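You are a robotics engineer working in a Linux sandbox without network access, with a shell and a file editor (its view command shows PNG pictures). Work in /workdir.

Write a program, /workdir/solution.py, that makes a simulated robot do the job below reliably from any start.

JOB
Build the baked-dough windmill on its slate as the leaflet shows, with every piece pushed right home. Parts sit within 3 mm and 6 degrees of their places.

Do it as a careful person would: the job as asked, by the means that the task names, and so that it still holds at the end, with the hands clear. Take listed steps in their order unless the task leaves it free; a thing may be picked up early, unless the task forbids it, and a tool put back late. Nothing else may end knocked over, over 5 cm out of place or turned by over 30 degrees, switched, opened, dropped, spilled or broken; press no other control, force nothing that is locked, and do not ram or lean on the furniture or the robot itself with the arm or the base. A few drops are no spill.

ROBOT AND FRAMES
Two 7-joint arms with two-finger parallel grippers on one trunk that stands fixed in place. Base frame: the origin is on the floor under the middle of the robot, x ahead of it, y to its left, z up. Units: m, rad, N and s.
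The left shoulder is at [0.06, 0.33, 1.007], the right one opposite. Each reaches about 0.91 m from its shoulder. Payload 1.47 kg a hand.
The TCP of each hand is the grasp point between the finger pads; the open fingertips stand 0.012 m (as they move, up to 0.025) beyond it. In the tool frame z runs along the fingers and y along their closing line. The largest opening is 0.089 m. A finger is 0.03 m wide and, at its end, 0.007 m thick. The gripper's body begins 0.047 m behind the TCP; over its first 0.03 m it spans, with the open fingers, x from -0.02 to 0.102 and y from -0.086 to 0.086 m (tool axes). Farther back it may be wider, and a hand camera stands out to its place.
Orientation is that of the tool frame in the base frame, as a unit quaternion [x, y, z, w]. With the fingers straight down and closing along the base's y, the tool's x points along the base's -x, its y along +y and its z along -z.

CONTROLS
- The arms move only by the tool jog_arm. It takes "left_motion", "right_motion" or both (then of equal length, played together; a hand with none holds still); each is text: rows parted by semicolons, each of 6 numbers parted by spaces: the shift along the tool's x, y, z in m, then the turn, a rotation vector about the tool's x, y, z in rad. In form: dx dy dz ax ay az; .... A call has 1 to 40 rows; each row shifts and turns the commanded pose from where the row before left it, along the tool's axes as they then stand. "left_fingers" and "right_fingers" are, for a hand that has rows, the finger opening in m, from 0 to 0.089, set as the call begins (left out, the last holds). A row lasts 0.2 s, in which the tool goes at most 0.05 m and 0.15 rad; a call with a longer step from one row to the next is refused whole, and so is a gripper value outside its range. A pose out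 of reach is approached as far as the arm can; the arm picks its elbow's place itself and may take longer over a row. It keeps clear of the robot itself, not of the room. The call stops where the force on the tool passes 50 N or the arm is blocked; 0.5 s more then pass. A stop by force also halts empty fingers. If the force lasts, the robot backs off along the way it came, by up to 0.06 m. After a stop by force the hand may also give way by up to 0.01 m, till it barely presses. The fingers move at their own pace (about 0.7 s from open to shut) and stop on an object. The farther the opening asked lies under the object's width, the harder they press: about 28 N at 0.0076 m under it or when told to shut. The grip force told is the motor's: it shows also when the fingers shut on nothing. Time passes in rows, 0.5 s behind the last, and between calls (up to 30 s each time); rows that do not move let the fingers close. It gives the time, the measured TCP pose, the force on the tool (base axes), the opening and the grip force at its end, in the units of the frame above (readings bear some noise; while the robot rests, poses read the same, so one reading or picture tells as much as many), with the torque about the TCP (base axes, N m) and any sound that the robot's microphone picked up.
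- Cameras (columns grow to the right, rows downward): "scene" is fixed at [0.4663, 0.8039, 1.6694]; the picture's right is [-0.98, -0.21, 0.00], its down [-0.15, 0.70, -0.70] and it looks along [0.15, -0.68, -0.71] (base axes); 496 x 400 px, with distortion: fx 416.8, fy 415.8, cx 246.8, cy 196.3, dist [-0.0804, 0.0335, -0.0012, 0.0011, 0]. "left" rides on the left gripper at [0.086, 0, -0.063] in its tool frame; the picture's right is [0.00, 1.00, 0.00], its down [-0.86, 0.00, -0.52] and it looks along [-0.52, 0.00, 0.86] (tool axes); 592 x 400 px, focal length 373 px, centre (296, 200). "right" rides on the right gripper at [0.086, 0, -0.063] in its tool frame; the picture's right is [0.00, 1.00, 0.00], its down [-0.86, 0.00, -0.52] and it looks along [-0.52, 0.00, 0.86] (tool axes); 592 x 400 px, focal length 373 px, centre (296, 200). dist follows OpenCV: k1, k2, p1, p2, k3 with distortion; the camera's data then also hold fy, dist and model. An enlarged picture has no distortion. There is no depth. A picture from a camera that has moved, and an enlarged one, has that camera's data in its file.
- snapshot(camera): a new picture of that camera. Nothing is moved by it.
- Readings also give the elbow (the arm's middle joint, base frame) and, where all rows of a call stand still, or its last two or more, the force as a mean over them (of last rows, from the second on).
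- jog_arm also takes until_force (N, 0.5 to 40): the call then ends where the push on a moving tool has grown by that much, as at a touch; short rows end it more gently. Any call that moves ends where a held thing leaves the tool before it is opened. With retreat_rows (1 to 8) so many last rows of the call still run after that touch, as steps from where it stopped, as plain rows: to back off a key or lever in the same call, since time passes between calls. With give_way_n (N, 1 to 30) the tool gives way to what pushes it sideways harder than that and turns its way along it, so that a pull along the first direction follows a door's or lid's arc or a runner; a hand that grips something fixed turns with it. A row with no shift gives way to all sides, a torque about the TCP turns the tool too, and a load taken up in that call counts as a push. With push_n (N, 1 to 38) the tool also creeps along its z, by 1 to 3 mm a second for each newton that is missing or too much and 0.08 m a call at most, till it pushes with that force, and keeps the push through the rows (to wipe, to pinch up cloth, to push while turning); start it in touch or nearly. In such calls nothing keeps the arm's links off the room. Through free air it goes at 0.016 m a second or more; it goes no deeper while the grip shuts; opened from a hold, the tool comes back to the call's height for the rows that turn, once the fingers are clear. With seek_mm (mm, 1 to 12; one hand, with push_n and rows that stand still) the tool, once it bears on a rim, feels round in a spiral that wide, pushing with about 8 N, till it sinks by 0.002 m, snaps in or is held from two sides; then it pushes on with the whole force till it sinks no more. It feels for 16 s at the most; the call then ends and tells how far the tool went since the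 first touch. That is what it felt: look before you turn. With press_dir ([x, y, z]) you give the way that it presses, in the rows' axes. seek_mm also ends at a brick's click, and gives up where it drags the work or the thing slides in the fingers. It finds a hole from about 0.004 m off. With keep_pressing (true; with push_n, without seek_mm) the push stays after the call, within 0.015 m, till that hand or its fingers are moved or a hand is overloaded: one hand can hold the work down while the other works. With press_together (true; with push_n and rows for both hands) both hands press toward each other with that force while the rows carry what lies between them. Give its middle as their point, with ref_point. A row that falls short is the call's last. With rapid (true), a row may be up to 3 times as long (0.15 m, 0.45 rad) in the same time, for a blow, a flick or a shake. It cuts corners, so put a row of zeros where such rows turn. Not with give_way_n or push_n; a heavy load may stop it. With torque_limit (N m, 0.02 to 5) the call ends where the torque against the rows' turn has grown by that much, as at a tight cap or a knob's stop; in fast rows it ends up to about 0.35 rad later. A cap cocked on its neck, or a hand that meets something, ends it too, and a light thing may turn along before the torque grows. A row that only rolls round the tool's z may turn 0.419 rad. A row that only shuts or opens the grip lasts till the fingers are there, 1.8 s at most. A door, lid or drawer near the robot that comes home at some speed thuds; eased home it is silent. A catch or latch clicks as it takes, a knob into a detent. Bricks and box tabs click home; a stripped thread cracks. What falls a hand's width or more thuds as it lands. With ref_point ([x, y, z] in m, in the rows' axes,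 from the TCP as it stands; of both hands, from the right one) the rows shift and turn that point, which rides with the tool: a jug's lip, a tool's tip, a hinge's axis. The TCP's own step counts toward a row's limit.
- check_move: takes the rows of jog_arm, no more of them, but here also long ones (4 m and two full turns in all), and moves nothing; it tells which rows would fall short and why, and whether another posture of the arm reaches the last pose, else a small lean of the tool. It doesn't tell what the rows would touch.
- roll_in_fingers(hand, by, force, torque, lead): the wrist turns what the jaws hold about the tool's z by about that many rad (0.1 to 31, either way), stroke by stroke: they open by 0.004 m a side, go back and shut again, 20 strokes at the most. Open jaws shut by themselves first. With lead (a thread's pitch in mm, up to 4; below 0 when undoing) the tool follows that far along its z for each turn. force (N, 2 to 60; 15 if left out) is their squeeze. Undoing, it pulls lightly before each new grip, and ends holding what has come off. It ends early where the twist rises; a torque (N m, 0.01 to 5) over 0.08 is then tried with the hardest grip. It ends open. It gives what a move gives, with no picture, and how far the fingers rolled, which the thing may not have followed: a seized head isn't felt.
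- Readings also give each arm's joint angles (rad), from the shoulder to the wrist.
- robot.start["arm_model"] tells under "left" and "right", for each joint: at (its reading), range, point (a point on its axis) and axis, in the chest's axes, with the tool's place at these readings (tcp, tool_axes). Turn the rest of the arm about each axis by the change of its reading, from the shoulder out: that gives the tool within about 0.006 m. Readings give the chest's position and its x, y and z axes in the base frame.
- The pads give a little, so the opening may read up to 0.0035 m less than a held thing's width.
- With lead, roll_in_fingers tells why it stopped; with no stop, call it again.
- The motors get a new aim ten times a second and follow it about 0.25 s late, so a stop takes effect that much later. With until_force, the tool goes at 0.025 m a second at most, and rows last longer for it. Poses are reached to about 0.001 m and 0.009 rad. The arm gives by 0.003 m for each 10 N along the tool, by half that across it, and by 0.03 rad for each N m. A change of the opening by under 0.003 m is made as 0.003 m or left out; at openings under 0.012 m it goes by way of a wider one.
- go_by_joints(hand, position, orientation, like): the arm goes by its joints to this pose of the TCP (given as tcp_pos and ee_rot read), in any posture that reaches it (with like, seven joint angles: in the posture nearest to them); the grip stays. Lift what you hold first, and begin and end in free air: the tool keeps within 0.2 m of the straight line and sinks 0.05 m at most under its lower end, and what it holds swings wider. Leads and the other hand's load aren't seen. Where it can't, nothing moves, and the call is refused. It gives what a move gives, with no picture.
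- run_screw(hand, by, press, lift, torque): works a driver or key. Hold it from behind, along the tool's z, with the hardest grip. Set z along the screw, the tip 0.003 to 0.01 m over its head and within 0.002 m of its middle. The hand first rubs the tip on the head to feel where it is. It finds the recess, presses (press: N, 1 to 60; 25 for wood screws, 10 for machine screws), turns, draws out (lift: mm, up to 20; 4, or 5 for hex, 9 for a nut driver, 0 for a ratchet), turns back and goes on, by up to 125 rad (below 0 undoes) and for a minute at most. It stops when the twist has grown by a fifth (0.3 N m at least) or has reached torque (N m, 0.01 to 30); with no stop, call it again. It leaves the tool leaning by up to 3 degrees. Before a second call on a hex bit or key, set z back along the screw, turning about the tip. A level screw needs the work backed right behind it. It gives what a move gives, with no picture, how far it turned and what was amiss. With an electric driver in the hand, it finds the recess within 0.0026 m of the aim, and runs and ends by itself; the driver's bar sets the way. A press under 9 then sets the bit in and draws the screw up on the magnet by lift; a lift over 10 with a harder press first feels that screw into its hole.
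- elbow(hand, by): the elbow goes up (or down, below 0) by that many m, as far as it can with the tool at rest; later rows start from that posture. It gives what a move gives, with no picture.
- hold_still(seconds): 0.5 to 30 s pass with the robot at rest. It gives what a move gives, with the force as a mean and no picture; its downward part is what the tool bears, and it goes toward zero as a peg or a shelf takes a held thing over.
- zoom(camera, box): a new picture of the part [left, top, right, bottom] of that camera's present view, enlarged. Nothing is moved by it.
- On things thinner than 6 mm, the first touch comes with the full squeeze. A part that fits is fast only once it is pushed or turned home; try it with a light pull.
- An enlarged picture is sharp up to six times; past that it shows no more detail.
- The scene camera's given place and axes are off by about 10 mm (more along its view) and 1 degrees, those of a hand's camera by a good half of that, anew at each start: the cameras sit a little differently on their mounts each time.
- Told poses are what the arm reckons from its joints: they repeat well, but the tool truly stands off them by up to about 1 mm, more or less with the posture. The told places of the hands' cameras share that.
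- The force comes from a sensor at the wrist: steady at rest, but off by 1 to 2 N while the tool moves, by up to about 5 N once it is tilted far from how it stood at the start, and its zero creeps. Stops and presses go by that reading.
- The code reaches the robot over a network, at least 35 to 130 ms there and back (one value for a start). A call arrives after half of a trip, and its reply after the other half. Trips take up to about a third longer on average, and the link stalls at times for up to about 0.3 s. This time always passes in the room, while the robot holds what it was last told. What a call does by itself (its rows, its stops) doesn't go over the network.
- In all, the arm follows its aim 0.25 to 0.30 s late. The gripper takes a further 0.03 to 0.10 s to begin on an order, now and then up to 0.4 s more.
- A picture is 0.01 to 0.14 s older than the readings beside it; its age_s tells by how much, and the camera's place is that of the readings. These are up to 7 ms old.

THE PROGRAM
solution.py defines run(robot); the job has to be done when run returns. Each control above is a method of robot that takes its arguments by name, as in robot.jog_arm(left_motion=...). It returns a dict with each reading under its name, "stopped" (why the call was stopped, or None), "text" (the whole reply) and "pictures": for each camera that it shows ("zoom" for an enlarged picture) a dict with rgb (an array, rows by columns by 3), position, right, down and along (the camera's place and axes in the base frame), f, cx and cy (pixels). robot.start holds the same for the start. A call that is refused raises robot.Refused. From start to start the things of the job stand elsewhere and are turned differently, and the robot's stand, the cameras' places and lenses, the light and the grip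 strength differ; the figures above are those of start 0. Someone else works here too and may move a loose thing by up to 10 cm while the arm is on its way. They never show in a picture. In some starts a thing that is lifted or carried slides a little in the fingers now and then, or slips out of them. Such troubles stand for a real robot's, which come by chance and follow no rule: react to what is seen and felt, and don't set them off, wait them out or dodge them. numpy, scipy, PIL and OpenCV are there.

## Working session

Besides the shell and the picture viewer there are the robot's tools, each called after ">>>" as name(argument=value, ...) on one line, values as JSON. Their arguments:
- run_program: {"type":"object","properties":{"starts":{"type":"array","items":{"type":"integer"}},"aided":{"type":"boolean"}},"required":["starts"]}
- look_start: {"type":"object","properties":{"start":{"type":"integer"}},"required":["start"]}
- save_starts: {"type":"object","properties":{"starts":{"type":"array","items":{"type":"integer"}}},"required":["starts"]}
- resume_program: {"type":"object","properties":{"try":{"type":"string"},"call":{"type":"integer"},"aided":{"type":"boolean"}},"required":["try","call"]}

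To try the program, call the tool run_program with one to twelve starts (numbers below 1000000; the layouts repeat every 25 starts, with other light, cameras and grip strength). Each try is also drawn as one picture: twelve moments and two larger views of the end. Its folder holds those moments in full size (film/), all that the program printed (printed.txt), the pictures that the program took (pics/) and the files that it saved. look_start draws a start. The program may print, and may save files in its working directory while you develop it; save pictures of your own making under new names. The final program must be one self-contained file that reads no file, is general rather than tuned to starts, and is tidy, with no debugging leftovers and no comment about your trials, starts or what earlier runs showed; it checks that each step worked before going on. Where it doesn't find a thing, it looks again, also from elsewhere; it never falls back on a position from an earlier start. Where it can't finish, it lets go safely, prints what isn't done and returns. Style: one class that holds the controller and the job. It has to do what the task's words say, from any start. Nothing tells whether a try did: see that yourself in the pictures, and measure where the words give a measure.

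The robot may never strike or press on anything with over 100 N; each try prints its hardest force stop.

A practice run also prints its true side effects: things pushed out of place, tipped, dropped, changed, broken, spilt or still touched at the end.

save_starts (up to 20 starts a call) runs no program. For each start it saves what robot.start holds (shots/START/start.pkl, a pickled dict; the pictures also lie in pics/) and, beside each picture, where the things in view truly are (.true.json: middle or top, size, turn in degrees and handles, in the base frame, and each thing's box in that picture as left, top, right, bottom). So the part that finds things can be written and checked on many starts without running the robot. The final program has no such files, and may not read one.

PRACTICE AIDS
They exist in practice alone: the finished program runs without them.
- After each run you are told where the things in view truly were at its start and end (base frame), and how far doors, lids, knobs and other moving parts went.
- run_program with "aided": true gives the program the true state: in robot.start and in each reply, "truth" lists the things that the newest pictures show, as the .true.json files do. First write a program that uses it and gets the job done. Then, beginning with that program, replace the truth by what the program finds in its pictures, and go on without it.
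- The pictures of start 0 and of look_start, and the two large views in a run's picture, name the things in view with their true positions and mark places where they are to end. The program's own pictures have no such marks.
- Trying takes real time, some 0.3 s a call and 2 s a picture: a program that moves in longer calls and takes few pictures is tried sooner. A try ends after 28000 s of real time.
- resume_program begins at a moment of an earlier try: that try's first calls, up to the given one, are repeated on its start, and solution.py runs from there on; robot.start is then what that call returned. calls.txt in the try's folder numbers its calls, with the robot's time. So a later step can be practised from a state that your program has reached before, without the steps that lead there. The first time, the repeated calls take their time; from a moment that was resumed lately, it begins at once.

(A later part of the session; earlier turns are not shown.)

```bash
cd /workdir && cat src/a_geom.py src/b_arm.py src/c_parts.py
```

```text
"""Builds the baked-dough windmill on its slate, in the order of the leaflet."""
from functools import lru_cache
from itertools import islice, product
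from types import SimpleNamespace

import cv2
import numpy as np
from scipy.spatial import ConvexHull, KDTree
from scipy.spatial.transform import Rotation

MM = 0.001
DEG = np.pi / 180
X, Y, Z = np.eye(3)
RANDOM = np.random.default_rng(0)
cv2.setNumThreads(1)


# ---------------------------------------------------------------- poses

def pose(place=(0, 0, 0), turn=(0, 0, 0)):
    """4 x 4 poses from places and rotation vectors."""
    place, turn = np.broadcast_arrays(np.asarray(place, float), np.asarray(turn, float))
    out = np.tile(np.eye(4), (*place.shape[:-1], 1, 1))
    out[..., :3, :3] = Rotation.from_rotvec(turn.reshape(-1, 3).copy()).as_matrix().reshape(*place.shape, 3)
    out[..., :3, 3] = place
    return out


def framed(place, x, y, z):
    """A pose from its place and its three axes."""
    return pose(place, Rotation.from_matrix(np.column_stack([x, y, z])).as_rotvec())


def at_mm(x, y, z):
    return pose(np.array([x, y, z]) * MM)


def spin(axis, degrees):
    return pose(turn=np.multiply.outer(np.radians(degrees), axis))


def shifted(frame, by):
    return pose(by) @ frame


def inv(frame):
    out = frame.copy()
    out[..., :3, :3] = frame[..., :3, :3].swapaxes(-1, -2)
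    out[..., :3, 3] = -np.einsum('...ij,...j->...i', out[..., :3, :3], frame[..., :3, 3])
    return out


def apply(frame, points):
    return np.asarray(points) @ frame[..., :3, :3].swapaxes(-1, -2) + (frame[..., None, :3, 3] if frame.ndim > 2 else frame[:3, 3])


def length(vectors):
    return np.sqrt(np.einsum('...i,...i', vectors, vectors))


def unit(vectors):
    return vectors / np.maximum(length(vectors), 1e-12)[..., None]


def turn_of(frame):
    return Rotation.from_matrix(frame[..., :3, :3]).as_rotvec()


def nudged(frame, about, change):
    """Poses shifted and turned about a point by six numbers each."""
    return pose(about + change[..., :3], change[..., 3:]) @ pose(-about) @ frame


def upright(up):
    """The least turn that brings a direction to the vertical."""
    axis = np.cross(up, Z)
    return pose(turn=(unit(axis) if length(axis) > 1e-6 else X) * np.arccos(np.clip(up[2], -1, 1)))


def levelled(frame, height):
    """A pose set upright at a height."""
    return pose([*frame[:2, 3], height], Z * np.arctan2(frame[1, 0], frame[0, 0]))


def directions(count):
    """Evenly spread unit vectors."""
    z = 1 - (2 * np.arange(count) + 1) / count
    angles = np.arange(count) * np.pi * (3 - np.sqrt(5))
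    return np.column_stack([np.sqrt(1 - z * z) * np.cos(angles), np.sqrt(1 - z * z) * np.sin(angles), z])


# ---------------------------------------------------------------- shapes (given in mm)

def solid(corners, colour=None, ragged=False):
    """A convex body with its face planes and edges; a ragged one has no clean outline."""
    hull = ConvexHull(np.asarray(corners, float) * MM)
    edges = []
    for i, (face, beside) in enumerate(zip(hull.simplices, hull.neighbors)):
        for k, j in enumerate(beside):
            one, other = hull.equations[i, :3], hull.equations[j, :3]
            if j > i and one @ other < 0.9999 and not ragged:
                edges.append((*hull.points[np.delete(face, k)], one, other))
    planes = hull.equations[np.unique(hull.equations.round(5), axis=0, return_index=True)[1]]
    return SimpleNamespace(corners=hull.points[hull.vertices], planes=planes, edges=edges, colour=colour,
                           faces=hull.points[hull.simplices], normals=hull.equations[:, :3])


def box(xs, ys, zs):
    """The corners of a box; a single number is a width about zero."""
    return np.array(list(product(*[(-s / 2, s / 2) if np.isscalar(s) else s for s in (xs, ys, zs)])), float)


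def block(xs, ys, zs, colour=None):
    return solid(box(xs, ys, zs), colour)


def ring(radius, z, sides, centre=(0, 0)):
    """A circle, or a square or octagon that measures radius from its middle to its sides."""
    angles = (np.arange(sides) + 0.5) * 2 * np.pi / sides
    reach = radius / np.cos(np.pi / sides) if sides <= 8 else radius
    return np.column_stack([centre[0] + reach * np.cos(angles), centre[1] + reach * np.sin(angles), np.full(sides, z)])


def turned(profile, colour=None, sides=24, centre=(0, 0), ragged=False):
    """A convex body about the z axis, from (radius, z) pairs."""
    return solid(np.vstack([ring(r, z, sides, centre) for r, z in profile]), colour, ragged)


def slab(outline, axis, span, colour=None, ragged=False):
    """A convex outline drawn out along an axis."""
    return solid(np.vstack([np.insert(np.asarray(outline, float), axis, s, axis=1) for s in span]), colour, ragged)


def gap_to(body, points):
    """How far points lie outside a convex body, at the least (below zero: inside)."""
    return (np.tensordot(body.planes[:, :3], points, (1, -1)).T + body.planes[:, 3]).T.max(axis=0)


def inside(solids, holes, points):
    filled = np.any([gap_to(s, points) < 0 for s in solids], axis=0)
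    return filled & ~np.any([gap_to(h, points) < 0 for h in holes], axis=0) if holes else filled


def along_edge(a, b, spacing):
    count = max(1, round(length(b - a) / spacing))
    return [(*(a + (b - a) * (i + 0.5) / count), *unit(b - a)) for i in range(count)]


def shape(solids, holes=(), lines=(), spacing=2.0):
    """Solids less holes, with points along all edges and over the skin; lines are painted loops."""
    rows = np.array([(*sample, *one, *other, one @ other < 0.5) for body in (*solids, *holes)
                     for a, b, one, other in body.edges for sample in along_edge(a, b, spacing * MM)])
    angles = (np.arange(16) + 0.37) * np.pi / 8
    round_edge = np.cos(angles)[:, None] * rows[:, None, 6:9] + np.sin(angles)[:, None] * np.cross(rows[:, 3:6], rows[:, 6:9])[:, None]
    filled = inside(solids, holes, rows[:, None, :3] + 0.2 * MM * round_edge).sum(axis=1)
    rows = rows[(filled > 0) & np.where(rows[:, 12] > 0, (filled < 16) & (filled != 8), filled <= 8)]
    painted = [(*sample, *np.zeros(6), 1) for loop in lines for a, b in zip(loop * MM, np.roll(loop, 1, axis=0) * MM)
               for sample in along_edge(a, b, spacing * MM)]
    rows = np.vstack([rows, *painted])
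    skin, normals, colours = [], [], []
    for body in solids:
        areas = length(np.cross(*(body.faces[:, 1:] - body.faces[:, :1]).swapaxes(0, 1))) / 2
        picks = RANDOM.choice(len(areas), int(areas.sum() / (2 * spacing * MM) ** 2) + 4, p=areas / areas.sum())
        points = np.einsum('ni,nij->nj', RANDOM.dirichlet(np.ones(3), len(picks)), body.faces[picks])
        outward = body.normals[picks]
        bare = ~inside(solids, holes, points + 0.2 * MM * outward) & inside(solids, holes, points - 0.2 * MM * outward)
        skin.append(points[bare])
        normals.append(outward[bare])
        colours += [body.colour] * bare.sum()
    corners = np.vstack([s.corners for s in solids])
    middle = (corners.min(axis=0) + corners.max(axis=0)) / 2
    return SimpleNamespace(solids=list(solids), holes=list(holes), points=rows[:, :3], along=rows[:, 3:6], one=rows[:, 6:9],
                           other=rows[:, 9:12], sharp=rows[:, 12] > 0, skin=np.vstack(skin), normals=np.vstack(normals),
                           colours=np.array(colours), corners=corners, feet=corners[ConvexHull(corners).vertices], middle=middle, radius=length(corners - middle).max(),
                           cloud=np.vstack([rows[::2 if spacing < 3 else 1, :3], *skin, corners]), aspects=None)


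def crossing(body, points, rays, margin):
    """Where rays enter and leave a convex body."""
    slope = body.planes[:, :3] @ rays.T + 1e-12
    at = (margin - body.planes[:, 3:] - body.planes[:, :3] @ points.T) / slope
    return np.where(slope < 0, at, -np.inf).max(axis=0), np.where(slope < 0, np.inf, at).min(axis=0)


def hides(form, points, eye, margin=-0.05 * MM):
    """Which points the shape hides from the eye; all in the shape's own frame."""
    hidden = np.zeros(len(points), bool)
    rays = unit(eye - points)
    near = length(np.cross(form.middle - points, rays)) < form.radius + abs(margin)
    points, rays = points[near], rays[near]
    if len(points):
        gaps = [crossing(h, points, rays, 0.1 * MM) for h in form.holes]
        for body in form.solids:
            first, last = crossing(body, points, rays, margin)
            first, last = np.maximum(first, 0.2 * MM), np.minimum(last, length(eye - points))
            met = last > first
            for begin, end in gaps:
                met &= ~((begin <= first) & (end >= last))
            hidden[near] |= met
    return hidden


def stances(form, alike, tilt=0.0):
    """The turns in which a shape rests on a flat top, and does so still when that is tilted by some angle."""
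    filling = RANDOM.uniform(form.corners.min(axis=0), form.corners.max(axis=0), (20000, 3))
    centre = filling[inside(form.solids, form.holes, filling)].mean(axis=0)
    hull, ups = solid(form.corners / MM), []
    for plane in hull.planes:
        round_foot = apply(inv(upright(-plane[:3])), np.column_stack([ring(tilt, 0, 12)[:, :2], np.full(12, -1)]))
        feet = centre - (plane[:3] @ centre + plane[3]) * round_foot
        if gap_to(hull, feet).max() < 0.02 * MM and all((alike[:, :3, :3] @ -plane[:3] @ up).max() < np.cos(8 * DEG) for up in ups):
            ups.append(-plane[:3])
    return [upright(up) for up in ups]


# ---------------------------------------------------------------- arm

def arm_model(start, hand):
    told = start['arm_model'][hand]
    chest = framed(start['chest position'], *start['chest axes'])
    arm = SimpleNamespace(at=np.array(told['at']), limits=np.array(told['range']), points=apply(chest, told['point']),
                          axes=unit(np.array(told['axis']) @ chest[:3, :3].T), tool=chest @ framed(told['tcp'], *told['tool_axes']))
    tool, points, axes = (part[0] for part in forward(arm, np.zeros((1, 7))))
    arm.at, arm.tool, arm.points, arm.axes = np.zeros(7), tool, points, axes
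    arm.shoulder, arm.sense = points[1], np.sign(axes.sum(axis=1))
    return arm


def forward(arm, angles):
    """Tool poses, joint places and joint axes for rows of joint angles."""
    frames = np.tile(np.eye(4), (len(angles), 1, 1))
    points, axes = [], []
    for point, axis, change in zip(arm.points, arm.axes, (angles - arm.at).T):
        points.append(frames[:, :3, :3] @ point + frames[:, :3, 3])
        axes.append(frames[:, :3, :3] @ axis)
        step = np.tile(np.eye(4), (len(angles), 1, 1))
        step[:, :3, :3] = Rotation.from_rotvec(change[:, None] * axis).as_matrix()
        step[:, :3, 3] = point - step[:, :3, :3] @ point
        frames = frames @ step
    return frames @ arm.tool, np.stack(points, axis=1), np.stack(axes, axis=1)


def posture(arm, tools):
    """Elbow-up joint angles for tool poses, and the room (m) that each leaves to full stretch."""
    upper, fore = arm.points[3] - arm.shoulder, arm.points[5] - arm.points[3]
    hand = arm.tool[:3, 3] - arm.points[5]
    long_upper, long_fore = np.linalg.norm(upper), np.linalg.norm(fore)
    along = tools[:, :3, 2]
    foot = tools[:, :3, 3] - hand[2] * along - arm.shoulder
    inward = -foot
    for _ in range(12):
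        wrist = foot - hand[0] * unit(inward - along * (inward * along).sum(axis=1, keepdims=True))
        far = np.linalg.norm(wrist, axis=1)
        swing = np.arctan2(wrist[:, 1], wrist[:, 0])
        span = np.clip(far, 0.1, long_upper + long_fore - 1e-6)
        bend = np.arccos((span ** 2 - long_upper ** 2 - long_fore ** 2) / (2 * long_upper * long_fore))
        lean = np.arccos(wrist[:, 2] / far) - np.arctan2(long_fore * np.sin(bend), long_upper + long_fore * np.cos(bend))
        pitch = lean + bend - np.arctan2(fore[0], fore[2])
        forearm = Rotation.from_euler('ZY', np.column_stack([swing, pitch])).as_matrix()
        inward = -forearm[:, :, 2]
    rest = forearm.swapaxes(1, 2) @ tools[:, :3, :3] @ arm.tool[:3, :3].T
    roll = np.arctan2(rest[:, 1, 2], rest[:, 0, 2])
    flex = np.arccos(np.clip(rest[:, 2, 2], -1, 1))
    twist = np.arctan2(rest[:, 2, 1], -rest[:, 2, 0])
    lean = lean - np.arctan2(upper[0], upper[2])
    angles = np.column_stack([swing, lean, 0 * lean, pitch - lean, roll, flex, twist]) * arm.sense
    return angles, long_upper + long_fore - far


def miss(tools, goals):
    return np.concatenate([goals[:, :3, 3] - tools[:, :3, 3], turn_of(goals[:, :3, :3] @ tools[:, :3, :3].swapaxes(1, 2))], axis=1)


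def follow(arm, angles, goals):
    """One least-motion step of the joints toward the goals, as the arm itself makes it."""
    tools, points, axes = forward(arm, angles)
    rates = np.concatenate([np.cross(axes, tools[:, None, :3, 3] - points), axes], axis=2)
    pull = np.linalg.solve(rates.swapaxes(1, 2) @ rates + 1e-5 * np.eye(6), miss(tools, goals)[..., None])
    return angles + (rates @ pull)[..., 0]


def at_ease(arm, angles, goals):
    """Whether postures meet their goals well within the limits and clear of the arm's own foot."""
    tools, points, _ = forward(arm, angles)
    error = miss(tools, goals)
    wrist = points[:, 5] - arm.shoulder
    return ((np.linalg.norm(error[:, :3], axis=1) < 0.004) & (np.linalg.norm(error[:, 3:], axis=1) < 0.02)
            & np.all((angles > arm.limits[:, 0] + 0.12) & (angles < arm.limits[:, 1] - 0.12), axis=1)
            & (angles[:, 3] < 2.75) & (angles[:, 5] > 0.15) & (angles[:, 5] < 2.7)
            & (np.linalg.norm(wrist[:, :2], axis=1) > np.where(wrist[:, 2] < 0.1, 0.2, 0.14)))


# ---------------------------------------------------------------- the kit
# Every piece is drawn as it is mounted: z points away from its seat, y to the back of the mill.

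TABLE = 0.74
HOLE = 10.5


def tab(colour):
    return solid(np.vstack([box(30, 8, (0, -6.5)), box(27, 6, (-9, -9))]), colour)


def slot(x, y, z=0, across=False):
    wide, deep = (4.6, 15.6) if across else (15.6, 4.6)
    return block((x - wide, x + wide), (y - deep, y + deep), (z - HOLE, z))


def bore(x, y, radius, z=0, depth=HOLE):
    return turned([(radius, z - depth), (radius, z)], centre=(x, y))


def rounded(wide, deep, radius):
    arc = ring(radius, 0, 24)[:, :2]
    return arc + np.sign(arc) * (np.array([wide, deep]) / 2 - radius)


def wall(wide, patches):
    return shape([block(wide - 0.8, 7.6, (0, 51.8), 'brown'), tab('brown')] + [slab(p, 1, (-4.1, 4.1), 'dark') for p in patches])


def window(x):
    return [(x - 7, 20), (x + 7, 20), (x - 7, 36), (x + 7, 36)]


def fence():
    pickets = [slab([(x - 3.4, 0), (x + 3.4, 0), (x - 3.4, 29), (x + 3.4, 29), (x, 33.6)], 1, (-3.6, 3.6), 'gold')
               for x in np.arange(-25, 26, 12.5)]
    return shape([block(61, 8, (0, 6), 'gold'), block(61, 5.5, (18.2, 25), 'gold'), tab('gold')] + pickets)


def peg(wide, foot, colour):
    return turned([(wide / 2, foot), (wide / 2, foot + 8.5), (wide / 2 - 1.5, foot + 11)], colour, 4)


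def storey(foot, socket, wide, colour):
    return shape([turned([(foot / 2 - 0.2, 0.2), (foot / 2 - 4.1, 29.8)], colour, 8), peg(wide, 29.8, colour)],
                 [block(socket + 1.2, socket + 1.2, (0.2, 12))])


def roof():
    dome = turned([(28, 0), (28, 29.8), (20, 41), (10, 47.4)], 'dark', 8)
    fan = slab(ring(18, 0, 16, (62, 30))[:, :2], 0, (-6, 6), 'brown', ragged=True)
    return shape([dome, block(14, (28, 59.6), (9.2, 23), 'dark'), fan],
                 [block(23.2, 23.2, (0, 12)), block(11.2, (-28, 16), (14.4, 25.6)), bore(0, 0, 4.5, 47.4, 15)],
                 [np.insert(ring(half, 0, 4, (0, 20))[:, :2], 1, -28.4, axis=1) for half in (6.4, 7.7)])


def sail(colour):
    solids, holes = [turned([(15.8, 0.1), (15.8, 9.9)], colour, 32), block(196, 7.5, (1.8, 8.2), colour)], [block(11.2, 11.2, (0.1, 9.9))]
    for s in (-1, 1):
        solids.append(block((31 * s, 97 * s), (0, 28.8 * s), (2.8, 7.2), colour))
        holes += [block((s * x, s * (x + 8.8)), (s * y, s * (y + 8.8)), (2.8, 7.2)) for x in 34.8 + 12.45 * np.arange(5) for y in (4.3, 16.7)]
    return shape(solids, holes)


def piece(form, folds, grips, flips=False, sunk=None):
    """A kind of piece: its shape, the turns that leave it alike, where it may be held, how deep its foot goes into a hole."""
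    alike = spin(Z, np.arange(folds) * 360 / folds)
    if flips:
        alike = np.vstack([alike, alike @ pose(form.middle) @ spin(X, 180) @ pose(-form.middle)])
    return SimpleNamespace(form=form, alike=alike, grips=grips, sunk=sunk, stances=stances(form, alike), steady=stances(form, alike, 0.17), holds=None)


def grip(axis, xs, ys, zs, cost=0.0, turns=(0,)):
    """Two opposite faces of a box that the pads may press, closing along an axis."""
    return [SimpleNamespace(axis=axis, corners=box(xs, ys, zs) * MM, cost=cost, turn=spin(Z, t)) for t in turns]


def kit():
    door = [(-12, 2), (12, 2)] + [(12 * np.cos(a), 28 + 12 * np.sin(a)) for a in np.linspace(0, np.pi, 9)]
    base = shape([slab(rounded(236, 176, 16), 2, (-12, 0), 'brown'), block(250, 190, (-22, -12), 'slate')],
                 [slot(0, y) for y in (61, -11, -25)] + [slot(x, 25, across=True) for x in (-36, 36)]
                 + [slot(x, -70) for x in (-72, 72)] + [bore(-90, 30, 9.6), bore(90, 58, 15.6), bore(90, -2, 15.6)], spacing=3)
    step = shape([block(35.5, (-11.6, 7.6), (0, 6.6), 'gold'), block(35.5, (-2.2, 7.6), (6.6, 13.4), 'gold'), tab('gold')], spacing=1.5)
    sack = shape([turned([(13, 0), (15, 3), (15, 23), (13, 26.5), (5, 33.5)], 'flour'), turned([(7.2, 33.5), (7.2, 37)], 'dark', 16),
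                  turned([(5, 36), (10.5, 42.8)], 'flour', 16, ragged=True)], spacing=1.5)
    sheaf = shape([turned([(9, 0), (9, 30)], 'brown'), turned([(10.5, 30), (10.5, 33)], 'dark'), turned([(9, 33), (15, 55)], 'brown'),
                   turned([(16, 55), (19.5, 62), (20, 70), (12, 73)], 'gold', 16, ragged=True)], spacing=1.5)
    finial = shape([turned([(4, 0), (4, 14)], 'gold', 16), turned([(4, 14), (8.5, 18), (8.5, 26.5), (2, 36)], 'gold')], spacing=1)
    deck = shape([turned([(28, -9), (31, -5), (31, 0)], 'gold', 4), turned([(59.8, 0), (59.8, 7)], 'gold', 8), peg(36, 7, 'gold')],
                 lines=[ring(r, 7.4, 8) for r in (54.5, 57.5)], spacing=2.5)
    axle = shape([turned([(3.5, -42), (4.9, -39.5), (4.9, 51.5), (3.5, 54)], 'brown', 4), block(17.6, 17.6, (0.2, 11.8), 'brown')], spacing=1.5)
    cap = shape([turned([(13, 0.2), (13, 9.8)], 'brown', 32)], [block(11.2, 11.2, (0.2, 9.8))], spacing=1)
    wide_wall = grip(1, 78, 8, (0, 52)) + grip(0, 80, 6, (0, 52), 1.0)
    hub = grip(1, 1, 32, (0, 10)) + grip(1, 1, 32, (0, 10), 0.3, (-60, -45, -30, -15, 15, 30, 45, 60))
    return {
        'base': piece(base, 1, []),
        'rack': piece(shape([block(208, 199, (-14, 0), 'wood')], spacing=4), 2, []),
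        'two-window wall': piece(wall(80, [window(-18), window(18)]), 2, wide_wall, sunk=0),
        'door wall': piece(wall(80, [door]), 2, wide_wall, sunk=0),
        'one-window wall': piece(wall(63, [window(0)]), 2, grip(1, 60, 8, (0, 52)) + grip(0, 62.8, 6, (0, 52), 1.0), sunk=0),
        'flour sack': piece(sack, 24, grip(1, 1, 30, (3, 23))),
        'doorstep': piece(step, 1, grip(0, 36, (-8, 7), (0, 12)) + grip(1, 34, (-12, 8), (0, 6), 0.3)
                          + grip(2, 27, (-2, 3), (-9, 14), 0.6), sunk=0),
        'wheat sheaf': piece(sheaf, 24, grip(1, 1, 39.5, (58, 71)) + grip(1, 1, 18, (2, 29), 0.5), sunk=HOLE),
        'picket fence': piece(fence(), 2, grip(1, 56, 7.5, (0, 29)) + grip(0, 62, 6, (0, 24), 1.0), sunk=0),
        'gallery deck': piece(deck, 4, grip(1, 34, 36, (7, 15.5)) + grip(1, 56, 62, (-5, 0), 1.5)),
        'large storey': piece(storey(72, 36, 30, 'brown'), 4, grip(1, 28, 30, (30, 38.5)) + grip(1, 26, 71, (1, 12), 1.5)),
        'medium storey': piece(storey(64, 30, 25, 'brown'), 4, grip(1, 23, 25, (30, 38.5)) + grip(1, 23, 63, (1, 12), 1.5)),
        'small storey': piece(storey(56, 25, 22, 'brown'), 4, grip(1, 20, 22, (30, 38.5)) + grip(1, 20, 55, (1, 12), 1.5)),
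        'roof': piece(roof(), 1, grip(0, 56, 23, (0, 30))),
        'finial': piece(finial, 24, grip(1, 1, 17, (18, 27)), sunk=HOLE),
        'axle': piece(axle, 4, grip(1, 16, 18, (0, 12)), flips=True),
        'dark sail': piece(sail('dark'), 2, hub),
        'light sail': piece(sail('gold'), 2, hub),
        'hub cap': piece(cap, 4, grip(1, 1, 26, (0, 10), 0, range(0, 90, 15)), flips=True),
    }


def leaflet():
    """The pieces in their order: each with what carries it, its seat on that, and how far (mm) it goes in."""
    across = spin(Z, 90)
    return [('two-window wall', 'base', at_mm(0, 61.5, 0), 9), ('door wall', 'base', at_mm(0, -11.5, 0), 9),
            ('one-window wall', 'base', at_mm(-36.3, 25, 0) @ across, 52), ('one-window wall', 'base', at_mm(36.3, 25, 0) @ across, 52),
            ('flour sack', 'base', at_mm(90, 58, -HOLE), HOLE), ('flour sack', 'base', at_mm(90, -2, -HOLE), HOLE),
            ('doorstep', 'base', at_mm(0, -25, 0), 9), ('wheat sheaf', 'base', at_mm(-90, 30, -HOLE), HOLE),
            ('picket fence', 'base', at_mm(-72, -70, 0), 9), ('picket fence', 'base', at_mm(72, -70, 0), 9),
            ('gallery deck', 'base', at_mm(0, 25, 52), 9), ('large storey', 'gallery deck', at_mm(0, 0, 7), 11),
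            ('medium storey', 'large storey', at_mm(0, 0, 30), 11), ('small storey', 'medium storey', at_mm(0, 0, 30), 11),
            ('roof', 'small storey', at_mm(0, 0, 30), 11), ('finial', 'roof', at_mm(0, 0, 33.5), 14),
            ('axle', 'roof', at_mm(0, -28, 20) @ spin(X, 90), 42), ('dark sail', 'axle', at_mm(0, 0, 12), 42),
            ('light sail', 'axle', at_mm(0, 0, 22) @ across, 32), ('hub cap', 'axle', at_mm(0, 0, 32), 22)]
```

```bash
cd /workdir && cat src/d_sight.py src/f_plan.py
```

```text
# ---------------------------------------------------------------- gripper

CAMERA = framed([0.086, 0, -0.063], Y, [-0.8566, 0, -0.516], [-0.516, 0, 0.8566])


FINGER_EDGES = np.array([[(-14.6, 0, -5), (-14.6, 0, -25)], [(-11, -0.25, -1.2), (11, -0.25, -1.2)],
                         [(15, 2.6, -0.8), (15, 6, -0.8)], [(15.6, 7.2, -4), (15.6, 7.2, -12)]]) * MM


def tip(opening):
    """How far the fingertips stand beyond the TCP."""
    return np.sqrt(0.055 ** 2 - (0.035465 - (0.0887 - opening) / 2) ** 2) - 0.030039


def finger_solids(opening):
    inner, end = opening / 2 / MM, tip(opening) / MM
    solids = []
    for s in (-1, 1):
        for ys, half, front in (((0, 1.7), 15, end - 1.2), ((1.7, 6.5), 15.6, end)):
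            outline = [(-half, end - 40), (half, end - 40)] + [(side * (half - 3 + 3 * np.cos(a)), front - 3 + 3 * np.sin(a))
                                                                for side in (-1, 1) for a in np.linspace(0, np.pi / 2, 3)]
            solids.append(slab(outline, 1, [s * (inner + y) for y in ys]))
        solids.append(solid(box(16, (s * inner, s * (inner + 14)), (end - 44, end - 8)), ragged=True))
    return solids


@lru_cache(maxsize=None)
def fingers(opening):
    return shape(finger_solids(opening))


@lru_cache(maxsize=None)
def gripper(wide, narrow):
    """The room that the whole hand takes up while its fingers go between two openings (mm)."""
    inner, outer, end = narrow / 2, wide / 2, tip(narrow * MM) / MM
    pads = [block(31.2, (s * inner, s * (outer + 6.7)), (end - 40, end - 3)) for s in (-1, 1)]
    pads += [solid(np.vstack([box(across, (s * inner, s * (outer + 6.7)), (z, z)) for across, z in ((31.2, end - 3), (26, end))])) for s in (-1, 1)]
    backs = [block(16, (s * inner, s * (outer + 14)), (end - 46, end - 8)) for s in (-1, 1)]
    links = [solid(np.vstack([box(28, (s * inner, s * (outer + 20)), (end - 42, end - 42)), box(28, (s * 14, s * (53 + 0.75 * outer)), (-60, -46)),
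                              box(28, (s * inner, s * (53 + 0.75 * outer)), (-40, -40))])) for s in (-1, 1)]
    body = solid(np.vstack([box(50, 104, (-47, -75)), box(76, 104, (-110, -150))]))
    solids = [*pads, *backs, *links, body, block((-55, -25), 60, (-130, -70)), block((25, 112), 50, (-95, -47)),
              turned([(47, -150), (47, -290)], sides=12)]
    corners = np.vstack([s.corners for s in solids])
    return SimpleNamespace(solids=solids, holes=[], corners=corners, middle=np.array([0, 0, -0.13]), radius=0.18)


# ---------------------------------------------------------------- pictures

def view_of(picture, hand, opening, lenses):
    """A hand camera's picture; lenses holds how each hand and camera truly sit and how it shows the dough."""
    told = framed(np.add(picture['position'], lenses[hand].shift), picture['right'], picture['down'], picture['along'])
    image = cv2.GaussianBlur(np.asarray(picture['rgb'], np.float32), (0, 0), 0.8)
    tool = told @ inv(CAMERA)
    return SimpleNamespace(hand=hand, told=told, tool=tool, lenses=lenses, opening=opening, image=image, focal=picture['f'],
                           centre=np.float32([picture['cx'], picture['cy']]) - 0.5, size=np.array(image.shape[1::-1]), maps=None,
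                           screens=[(fingers(round(opening, 3)), tool, 2.5 * MM)])


def camera(view):
    return view.told @ view.lenses[view.hand].mount


def pixels(view, points):
    """Where points in the camera's frame appear."""
    return view.centre + view.focal * points[..., :2] / np.maximum(points[..., 2:], 1e-3)


def in_picture(view, spots, border=4):
    return np.all((spots > border) & (spots < view.size - 1 - border), axis=-1)


def sampled(image, spots):
    flat = spots.reshape(-1, spots.shape[-2], 2).astype(np.float32)
    return cv2.remap(image, flat[..., 0], flat[..., 1], cv2.INTER_LINEAR, borderMode=cv2.BORDER_REPLICATE).reshape(*spots.shape[:-1], -1)


def outline(form, eye, most=2000):
    """The edge samples of a shape that an eye in the shape's frame sees."""
    rays = eye - form.points
    index = np.flatnonzero(form.sharp | ((rays * form.one).sum(axis=1) * (rays * form.other).sum(axis=1) < 0))
    index = index[::len(index) // most + 1]
    return index[~hides(form, form.points[index], eye)]


def unhidden(view, points, others):
    """Which points of the room the picture shows, past the fingers and other things."""
    eye = camera(view)
    seen = in_picture(view, pixels(view, apply(inv(eye), points)))
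    rays = unit(points - eye[:3, 3])
    for form, frame, margin in others:
        way = apply(frame, form.middle) - eye[:3, 3]
        near = seen & (way @ way - (rays @ way) ** 2 < (form.radius + abs(margin)) ** 2)
        if near.any():
            back = inv(frame)
            seen[near] = ~hides(form, apply(back, points[near]), apply(back, eye[:3, 3]), margin)
    return seen


def sighting(view, form, frame, others, most=2000):
    """The edge points of a thing that a picture should show, with their directions."""
    index = outline(form, apply(np.linalg.inv(frame), camera(view)[:3, 3]), most)
    index = index[unhidden(view, apply(frame, form.points[index]), others)]
    return SimpleNamespace(view=view, points=form.points[index], along=form.along[index])


def merged(view, sightings):
    """One sighting in the room's frame from several, each with its thing's pose."""
    return SimpleNamespace(view=view, points=np.vstack([np.zeros((0, 3))] + [apply(frame, seen.points) for seen, frame in sightings]),
                           along=np.vstack([np.zeros((0, 3))] + [seen.along @ frame[:3, :3].T for seen, frame in sightings]))


def finger_sighting(view):
    ends = FINGER_EDGES + [0, view.opening / 2, tip(view.opening)]
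    rows = np.array([sample for side in (-1, 1) for a, b in ends * [1, side, 1] for sample in along_edge(a, b, 0.5 * MM)])
    rows = rows[in_picture(view, pixels(view, apply(inv(camera(view)) @ view.tool, rows[:, :3])), 10)]
    return SimpleNamespace(view=view, points=rows[:, :3], along=rows[:, 3:])


def projected(view, points, along):
    """Pixels and unit normals of edge points in the camera's frame."""
    spots = pixels(view, points)
    ahead = unit(pixels(view, points + 0.1 * MM * along) - spots)
    return spots, np.stack([-ahead[..., 1], ahead[..., 0]], axis=-1)


def nearest_edges(view, spots, normals, reach):
    """How far across each spot the picture has an edge, in pixels, and how clear that edge is (0 to 1)."""
    steps = np.arange(-np.ceil(reach) - 1, np.ceil(reach) + 1.1, 0.5)
    line = spots[:, None] + steps[:, None] * normals[:, None]
    profile = sum(sampled(view.image, line + k * (normals[:, None, ::-1] * [1, -1])) for k in (-1.5, 0, 1.5)) / 3
    slope = length(profile[:, 2:] - profile[:, :-2])
    contrast = slope / (profile[:, 1:-1].mean(axis=2) + 30)
    peaks = (slope[:, 1:-1] >= slope[:, 2:]) & (slope[:, 1:-1] > slope[:, :-2])
    merit = peaks * np.sqrt(np.minimum(contrast[:, 1:-1], 0.3)) * np.exp(-(steps[2:-2] / reach) ** 2)
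    row, best = np.arange(len(spots)), merit.argmax(axis=1) + 1
    before, at, after = (slope[row, best + k] for k in (-1, 0, 1))
    between = np.clip(0.25 * (before - after) / np.minimum(before - 2 * at + after, -1e-6), -0.5, 0.5)
    return steps[best + 1] + between, peaks.any(axis=1) / (1 + (0.06 / (contrast[row, best] + 1e-6)) ** 2)


def best_slide(view, spots, normals, reach):
    """The shift, of up to reach pixels, that lays most of some edge points on edges."""
    some = slice(None, None, len(spots) // 300 + 1)
    layers = np.rint(np.arctan2(-normals[some, 0], normals[some, 1]) * 8 / np.pi).astype(int) % 8
    shifts = spots_within([-reach] * 2, [reach + 1] * 2, max(2, reach // 16)).reshape(-1, 2)
    marks = looked_up(view, evidence(view, shadow_of(view, []), max(2, reach / 10)), layers, *(spots[some].T[:, None] + shifts.T[..., None])).mean(axis=1)
    return shifts[np.argmax(marks - 0.06 * (length(shifts) / reach) ** 2)]


def adjust(sightings, placing, spread, reaches, numbers=None):
    """Fits numbers, expected within spread of zero, so that placing(numbers) lays each sighting on its picture's edges.

    There is one round for each reach (pixels); with a wide one, each sighting is first slid as a whole.
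    """
    numbers = np.zeros(len(spread)) if numbers is None else numbers
    firmness = np.diag(1 / spread ** 2)
    for sweep in reaches:
        reach = sweep if sweep < 16 else 6
        frames = placing(numbers)
        trials = [placing(numbers + 1e-6 * one) for one in np.eye(len(spread))]
        rates, errors, weights = [np.zeros((0, len(spread)))], [[]], [[]]
        for i, seen in enumerate(sightings):
            if len(seen.points):
                spots, normals = projected(seen.view, apply(frames[i], seen.points), seen.along @ frames[i][:3, :3].T)
                slide = best_slide(seen.view, spots, normals, sweep) if sweep > reach else np.zeros(2)
                offsets, clarity = nearest_edges(seen.view, spots + slide, normals, reach)
                moved = pixels(seen.view, apply(np.array([t[i] for t in trials]), seen.points))
                rates.append(((moved - spots) * normals).sum(axis=2).T / 1e-6)
                errors.append(offsets + normals @ slide)
                weights.append(clarity * min(1, 60 / len(spots)) / 0.6 ** 2)
        rates, errors, weights = np.vstack(rates), np.concatenate(errors), np.concatenate(weights)
        step = np.zeros(len(spread))
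        for scale in (sweep, *[0.35 * reach] * 4) if sweep > reach else [0.35 * reach] * 4:
            trust = weights / (1 + ((errors - rates @ step) / scale) ** 2)
            firmness = (rates.T * trust) @ rates + np.diag(1 / spread ** 2)
            step = np.linalg.solve(firmness, (rates.T * trust) @ errors - numbers / spread ** 2)
        numbers = numbers + step
    return numbers, np.linalg.inv(firmness)


def agreement(sightings, frames):
    """How well edges that should show do show (0 to 1), and how many should."""
    marks = [[]]
    for seen, frame in zip(sightings, frames):
        if len(seen.points):
            offsets, clarity = nearest_edges(seen.view, *projected(seen.view, apply(frame, seen.points), seen.along @ frame[:3, :3].T), 1.5)
            marks.append(clarity * np.exp(-(offsets / 1.3) ** 2))
    marks = np.concatenate(marks)
    return marks.sum() / (len(marks) + 5), len(marks)


def refine(views, form, frame, spread, reaches, others=()):
    """The pose near a given one at which a shape fits the pictures best, how well it fits, and the number of its edge points in view."""
    about = apply(frame, form.middle)
    backs = [inv(camera(view)) for view in views]
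    seen = [sighting(view, form, frame, [*view.screens, *others], 400) for view in views]
    numbers, _ = adjust(seen, lambda change: [back @ nudged(frame, about, change) for back in backs], np.asarray(spread), reaches)
    frame = nudged(frame, about, numbers)
    return frame, *agreement(seen, [back @ frame for back in backs])


# ---------------------------------------------------------------- grasps and paths

SPHERE = directions(500)
PLAY = 9
BACK_OFF = at_mm(0, 0, -70)


def holds(kind):
    """The ways to hold a piece: tool poses in its frame, the widths between the pads, costs, and groups that point alike."""
    if kind.holds is None:
        rows, heads, spans = [], [], []
        for grip, angle in product(kind.grips, range(0, 360, 15)):
            low, high = grip.corners.min(axis=0), grip.corners.max(axis=0)
            closing, width = np.eye(3)[grip.axis], (high - low)[grip.axis]
            forward_axis = apply(spin(closing, angle), np.roll(closing, 1))
            frame = grip.turn @ framed((low + high) / 2, np.cross(closing, forward_axis), closing, forward_axis)
            both = [frame @ pose(-Z * 0.018) @ spin(Z, turn) for turn in (0, 180)]
            fresh = []
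            for flip, head in enumerate(both):
                if not any(np.abs(kind.alike @ head - known).max(axis=(1, 2)).min() < 1e-5 and span == width for known, span in zip(heads, spans)):
                    fresh.append((len(heads), flip))
                    heads.append(head)
                    spans.append(width)
            lines = [[0] if c else np.linspace(a, b, int((b - a) / MM) + 1) for a, b, c in zip(low, high, closing)]
            face = apply(inv(frame) @ grip.turn, np.stack(np.meshgrid(*lines), axis=-1).reshape(-1, 3))[:, ::2]
            x, y, z = apply(inv(frame), kind.form.cloud).T
            middle = apply(inv(frame), kind.form.middle)[::2]
            for side in np.array([0, -4, 4, -8, 8, -11, 11, -15, 15]) * MM if fresh else ():
                under = face[np.abs(face[:, 0] - side) < 13 * MM]
                if len(under) < 8:
                    continue
                wider = (np.abs(x - side) < 16.5 * MM) & (np.abs(np.abs(y) - width / 2 - 11 * MM) < 10 * MM)
                deepest = min(z[wider].min(initial=1) - 1.3 * MM, z[np.abs(x - side) < 28 * MM].min() + 50 * MM,
                              under[:, 1].max() - 1.2 * MM, under[:, 1].min() + 24 * MM)
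                for end in deepest - np.array([0, 1.5, 3, 4.5, 6.5, 9, 12, 15]) * MM:
                    patch = under[under[:, 1] < end - MM]
                    if len(patch) >= 6 and end - patch[:, 1].min() > 4.9 * MM:
                        cost = (grip.cost + 0.6 * np.log(max(1, 14 * MM / (end - patch[:, 1].min()))) + 0.4 * np.log(max(1, 6 * MM / length(patch.std(axis=0))))
                                + abs(patch[:, 0].mean() - side) / 0.04 + length(patch.mean(axis=0) - middle) / 0.12)
                        rows += [(number, side * (1 - 2 * flip), end - tip(width), width, cost) for number, flip in fresh]
        group, side, depth, widths, costs = np.array(rows).T
        group, heads = group.astype(int), np.array(heads)
        tools = heads[group] @ pose(np.column_stack([side, 0 * side, depth + 0.018]))
        _, first, group = np.unique(group, return_index=True, return_inverse=True)
        kind.holds = SimpleNamespace(tools=tools, widths=widths, costs=costs, group=group, heads=tools[first], spans=widths[first])
    return kind.holds


def openings(width):
    """The openings (mm) between which the fingers go on a thing of some width."""
    narrow = round(width / MM)
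    return min(89, narrow + PLAY), narrow


def nearness(form, frame, cloud, within=0.03):
    """The least gap between a shape at a pose and a cloud of points."""
    points = apply(inv(frame), cloud)
    points = points[np.all((points > form.corners.min(axis=0) - within) & (points < form.corners.max(axis=0) + within), axis=1)]
    return min(gap_to(body, points).min(initial=within) for body in form.solids)


def effort(arm, tools):
    """How awkward tool poses are for an arm; endless where it cannot reach them."""
    angles, room = posture(arm, tools)
    costs = (np.clip(1 - room / 0.03, 0, 1) + 2 * np.maximum(np.abs(angles[:, 6]) - 2.3, 0) + 0.05 * np.abs(angles[:, 6])
             + 0.2 * np.abs(angles[:, 4]) + np.maximum(0.6 - angles[:, 5], 0) + 2 * np.maximum(angles[:, 3] - 2.4, 0))
    inboard = tools[:, 1, 3] * np.sign(arm.shoulder[1]) < -0.22
    return np.where(at_ease(arm, angles, tools) & (room > 0.006) & (np.abs(angles[:, 6]) < 2.8) & ~inboard, costs, np.inf)


def straight(start, end, stride=0.035):
    """The poses of a straight move, one for each row."""
    turn = turn_of(inv(start) @ end)
    count = max(1, int(np.ceil(max(length((end - start)[:3, 3]) / stride, length(turn) / 0.12))))
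    shares = np.arange(1, count + 1)[:, None] / count
    return pose(shares * (end - start)[:3, 3]) @ start @ pose(turn=shares * turn)


def swing(arm, start, end):
    """The poses on the way that the joints take evenly, kept from sagging."""
    (first, last), _ = posture(arm, np.array([start, end]))
    count = int(np.abs(last - first).max() / 0.1) + 2
    path = forward(arm, first + np.linspace(0, 1, count)[1:, None] * (last - first))[0]
    path[:, 2, 3] = np.maximum(path[:, 2, 3], min(start[2, 3], end[2, 3]))
    path[-1] = end
    return np.vstack([straight(a, b, 0.045) for a, b in zip([start, *path], path)])


def postures_along(arm, angles, path):
    """The postures that an arm takes on a path, or None where it would not keep up."""
    rows = []
    for goal in path:
        angles = follow(arm, follow(arm, angles, goal[None]), goal[None])
        rows.append(angles[0])
    return np.array(rows) if at_ease(arm, np.array(rows), path)[len(rows) // 8:].all() else None


def limbs(arm, angles):
    """Points along the arm from the elbow to the fingers, for rows of joint angles."""
    tools, points, _ = forward(arm, angles)
    joints = np.concatenate([points[:, [3, 5]], apply(tools, [(0, 0, -0.22), (0, 0, -0.04), (0.07, 0, -0.07)])], axis=1)
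    return np.concatenate([joints[:, :-1] + share * np.diff(joints, axis=1) for share in (0.25, 0.5, 0.75, 1)], axis=1)


def crowding(gaps):
    """What it costs to work with so little room."""
    return np.where(gaps > MM, 2 * np.clip(1 - (gaps - MM) / (7 * MM), 0, 1) ** 2, np.inf)


def viewpoints(target, ways, distance):
    """Tool poses whose camera looks at a target along each of some ways, rolled all round."""
    right = unit(np.cross(ways, X + 2 * Z))
    cameras = np.array([framed(target - distance * w, r, np.cross(w, r), w) for w, r in zip(ways, right)])
    return cameras[:, None] @ spin(Z, np.arange(0, 360, 15)) @ inv(CAMERA)


def slanting(heading, degrees):
    """For each direction of view, the cost of being off one that leans from straight down toward a heading."""
    return 4 * np.arccos(SPHERE @ apply(spin(Z, heading) @ spin(Y, -degrees), -Z))


def nearest_alike(kind, frame, wanted):
    """Of the poses in which a piece looks the same, the one that is turned most like a wanted one."""
    frames = frame @ kind.alike
    return frames[np.einsum('nij,ij->n', frames[:, :3, :3], wanted[:3, :3]).argmax()]


def offset(kind, frame, wanted):
    """How far (m) and by what angle a piece is off a wanted pose."""
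    frame = nearest_alike(kind, frame, wanted)
    angle = length(turn_of(inv(wanted) @ frame)) if len(kind.alike) < 24 else np.arccos(min(1, frame[:3, 2] @ wanted[:3, 2]))
    return length(apply(frame, kind.form.middle) - apply(wanted, kind.form.middle)), angle
```

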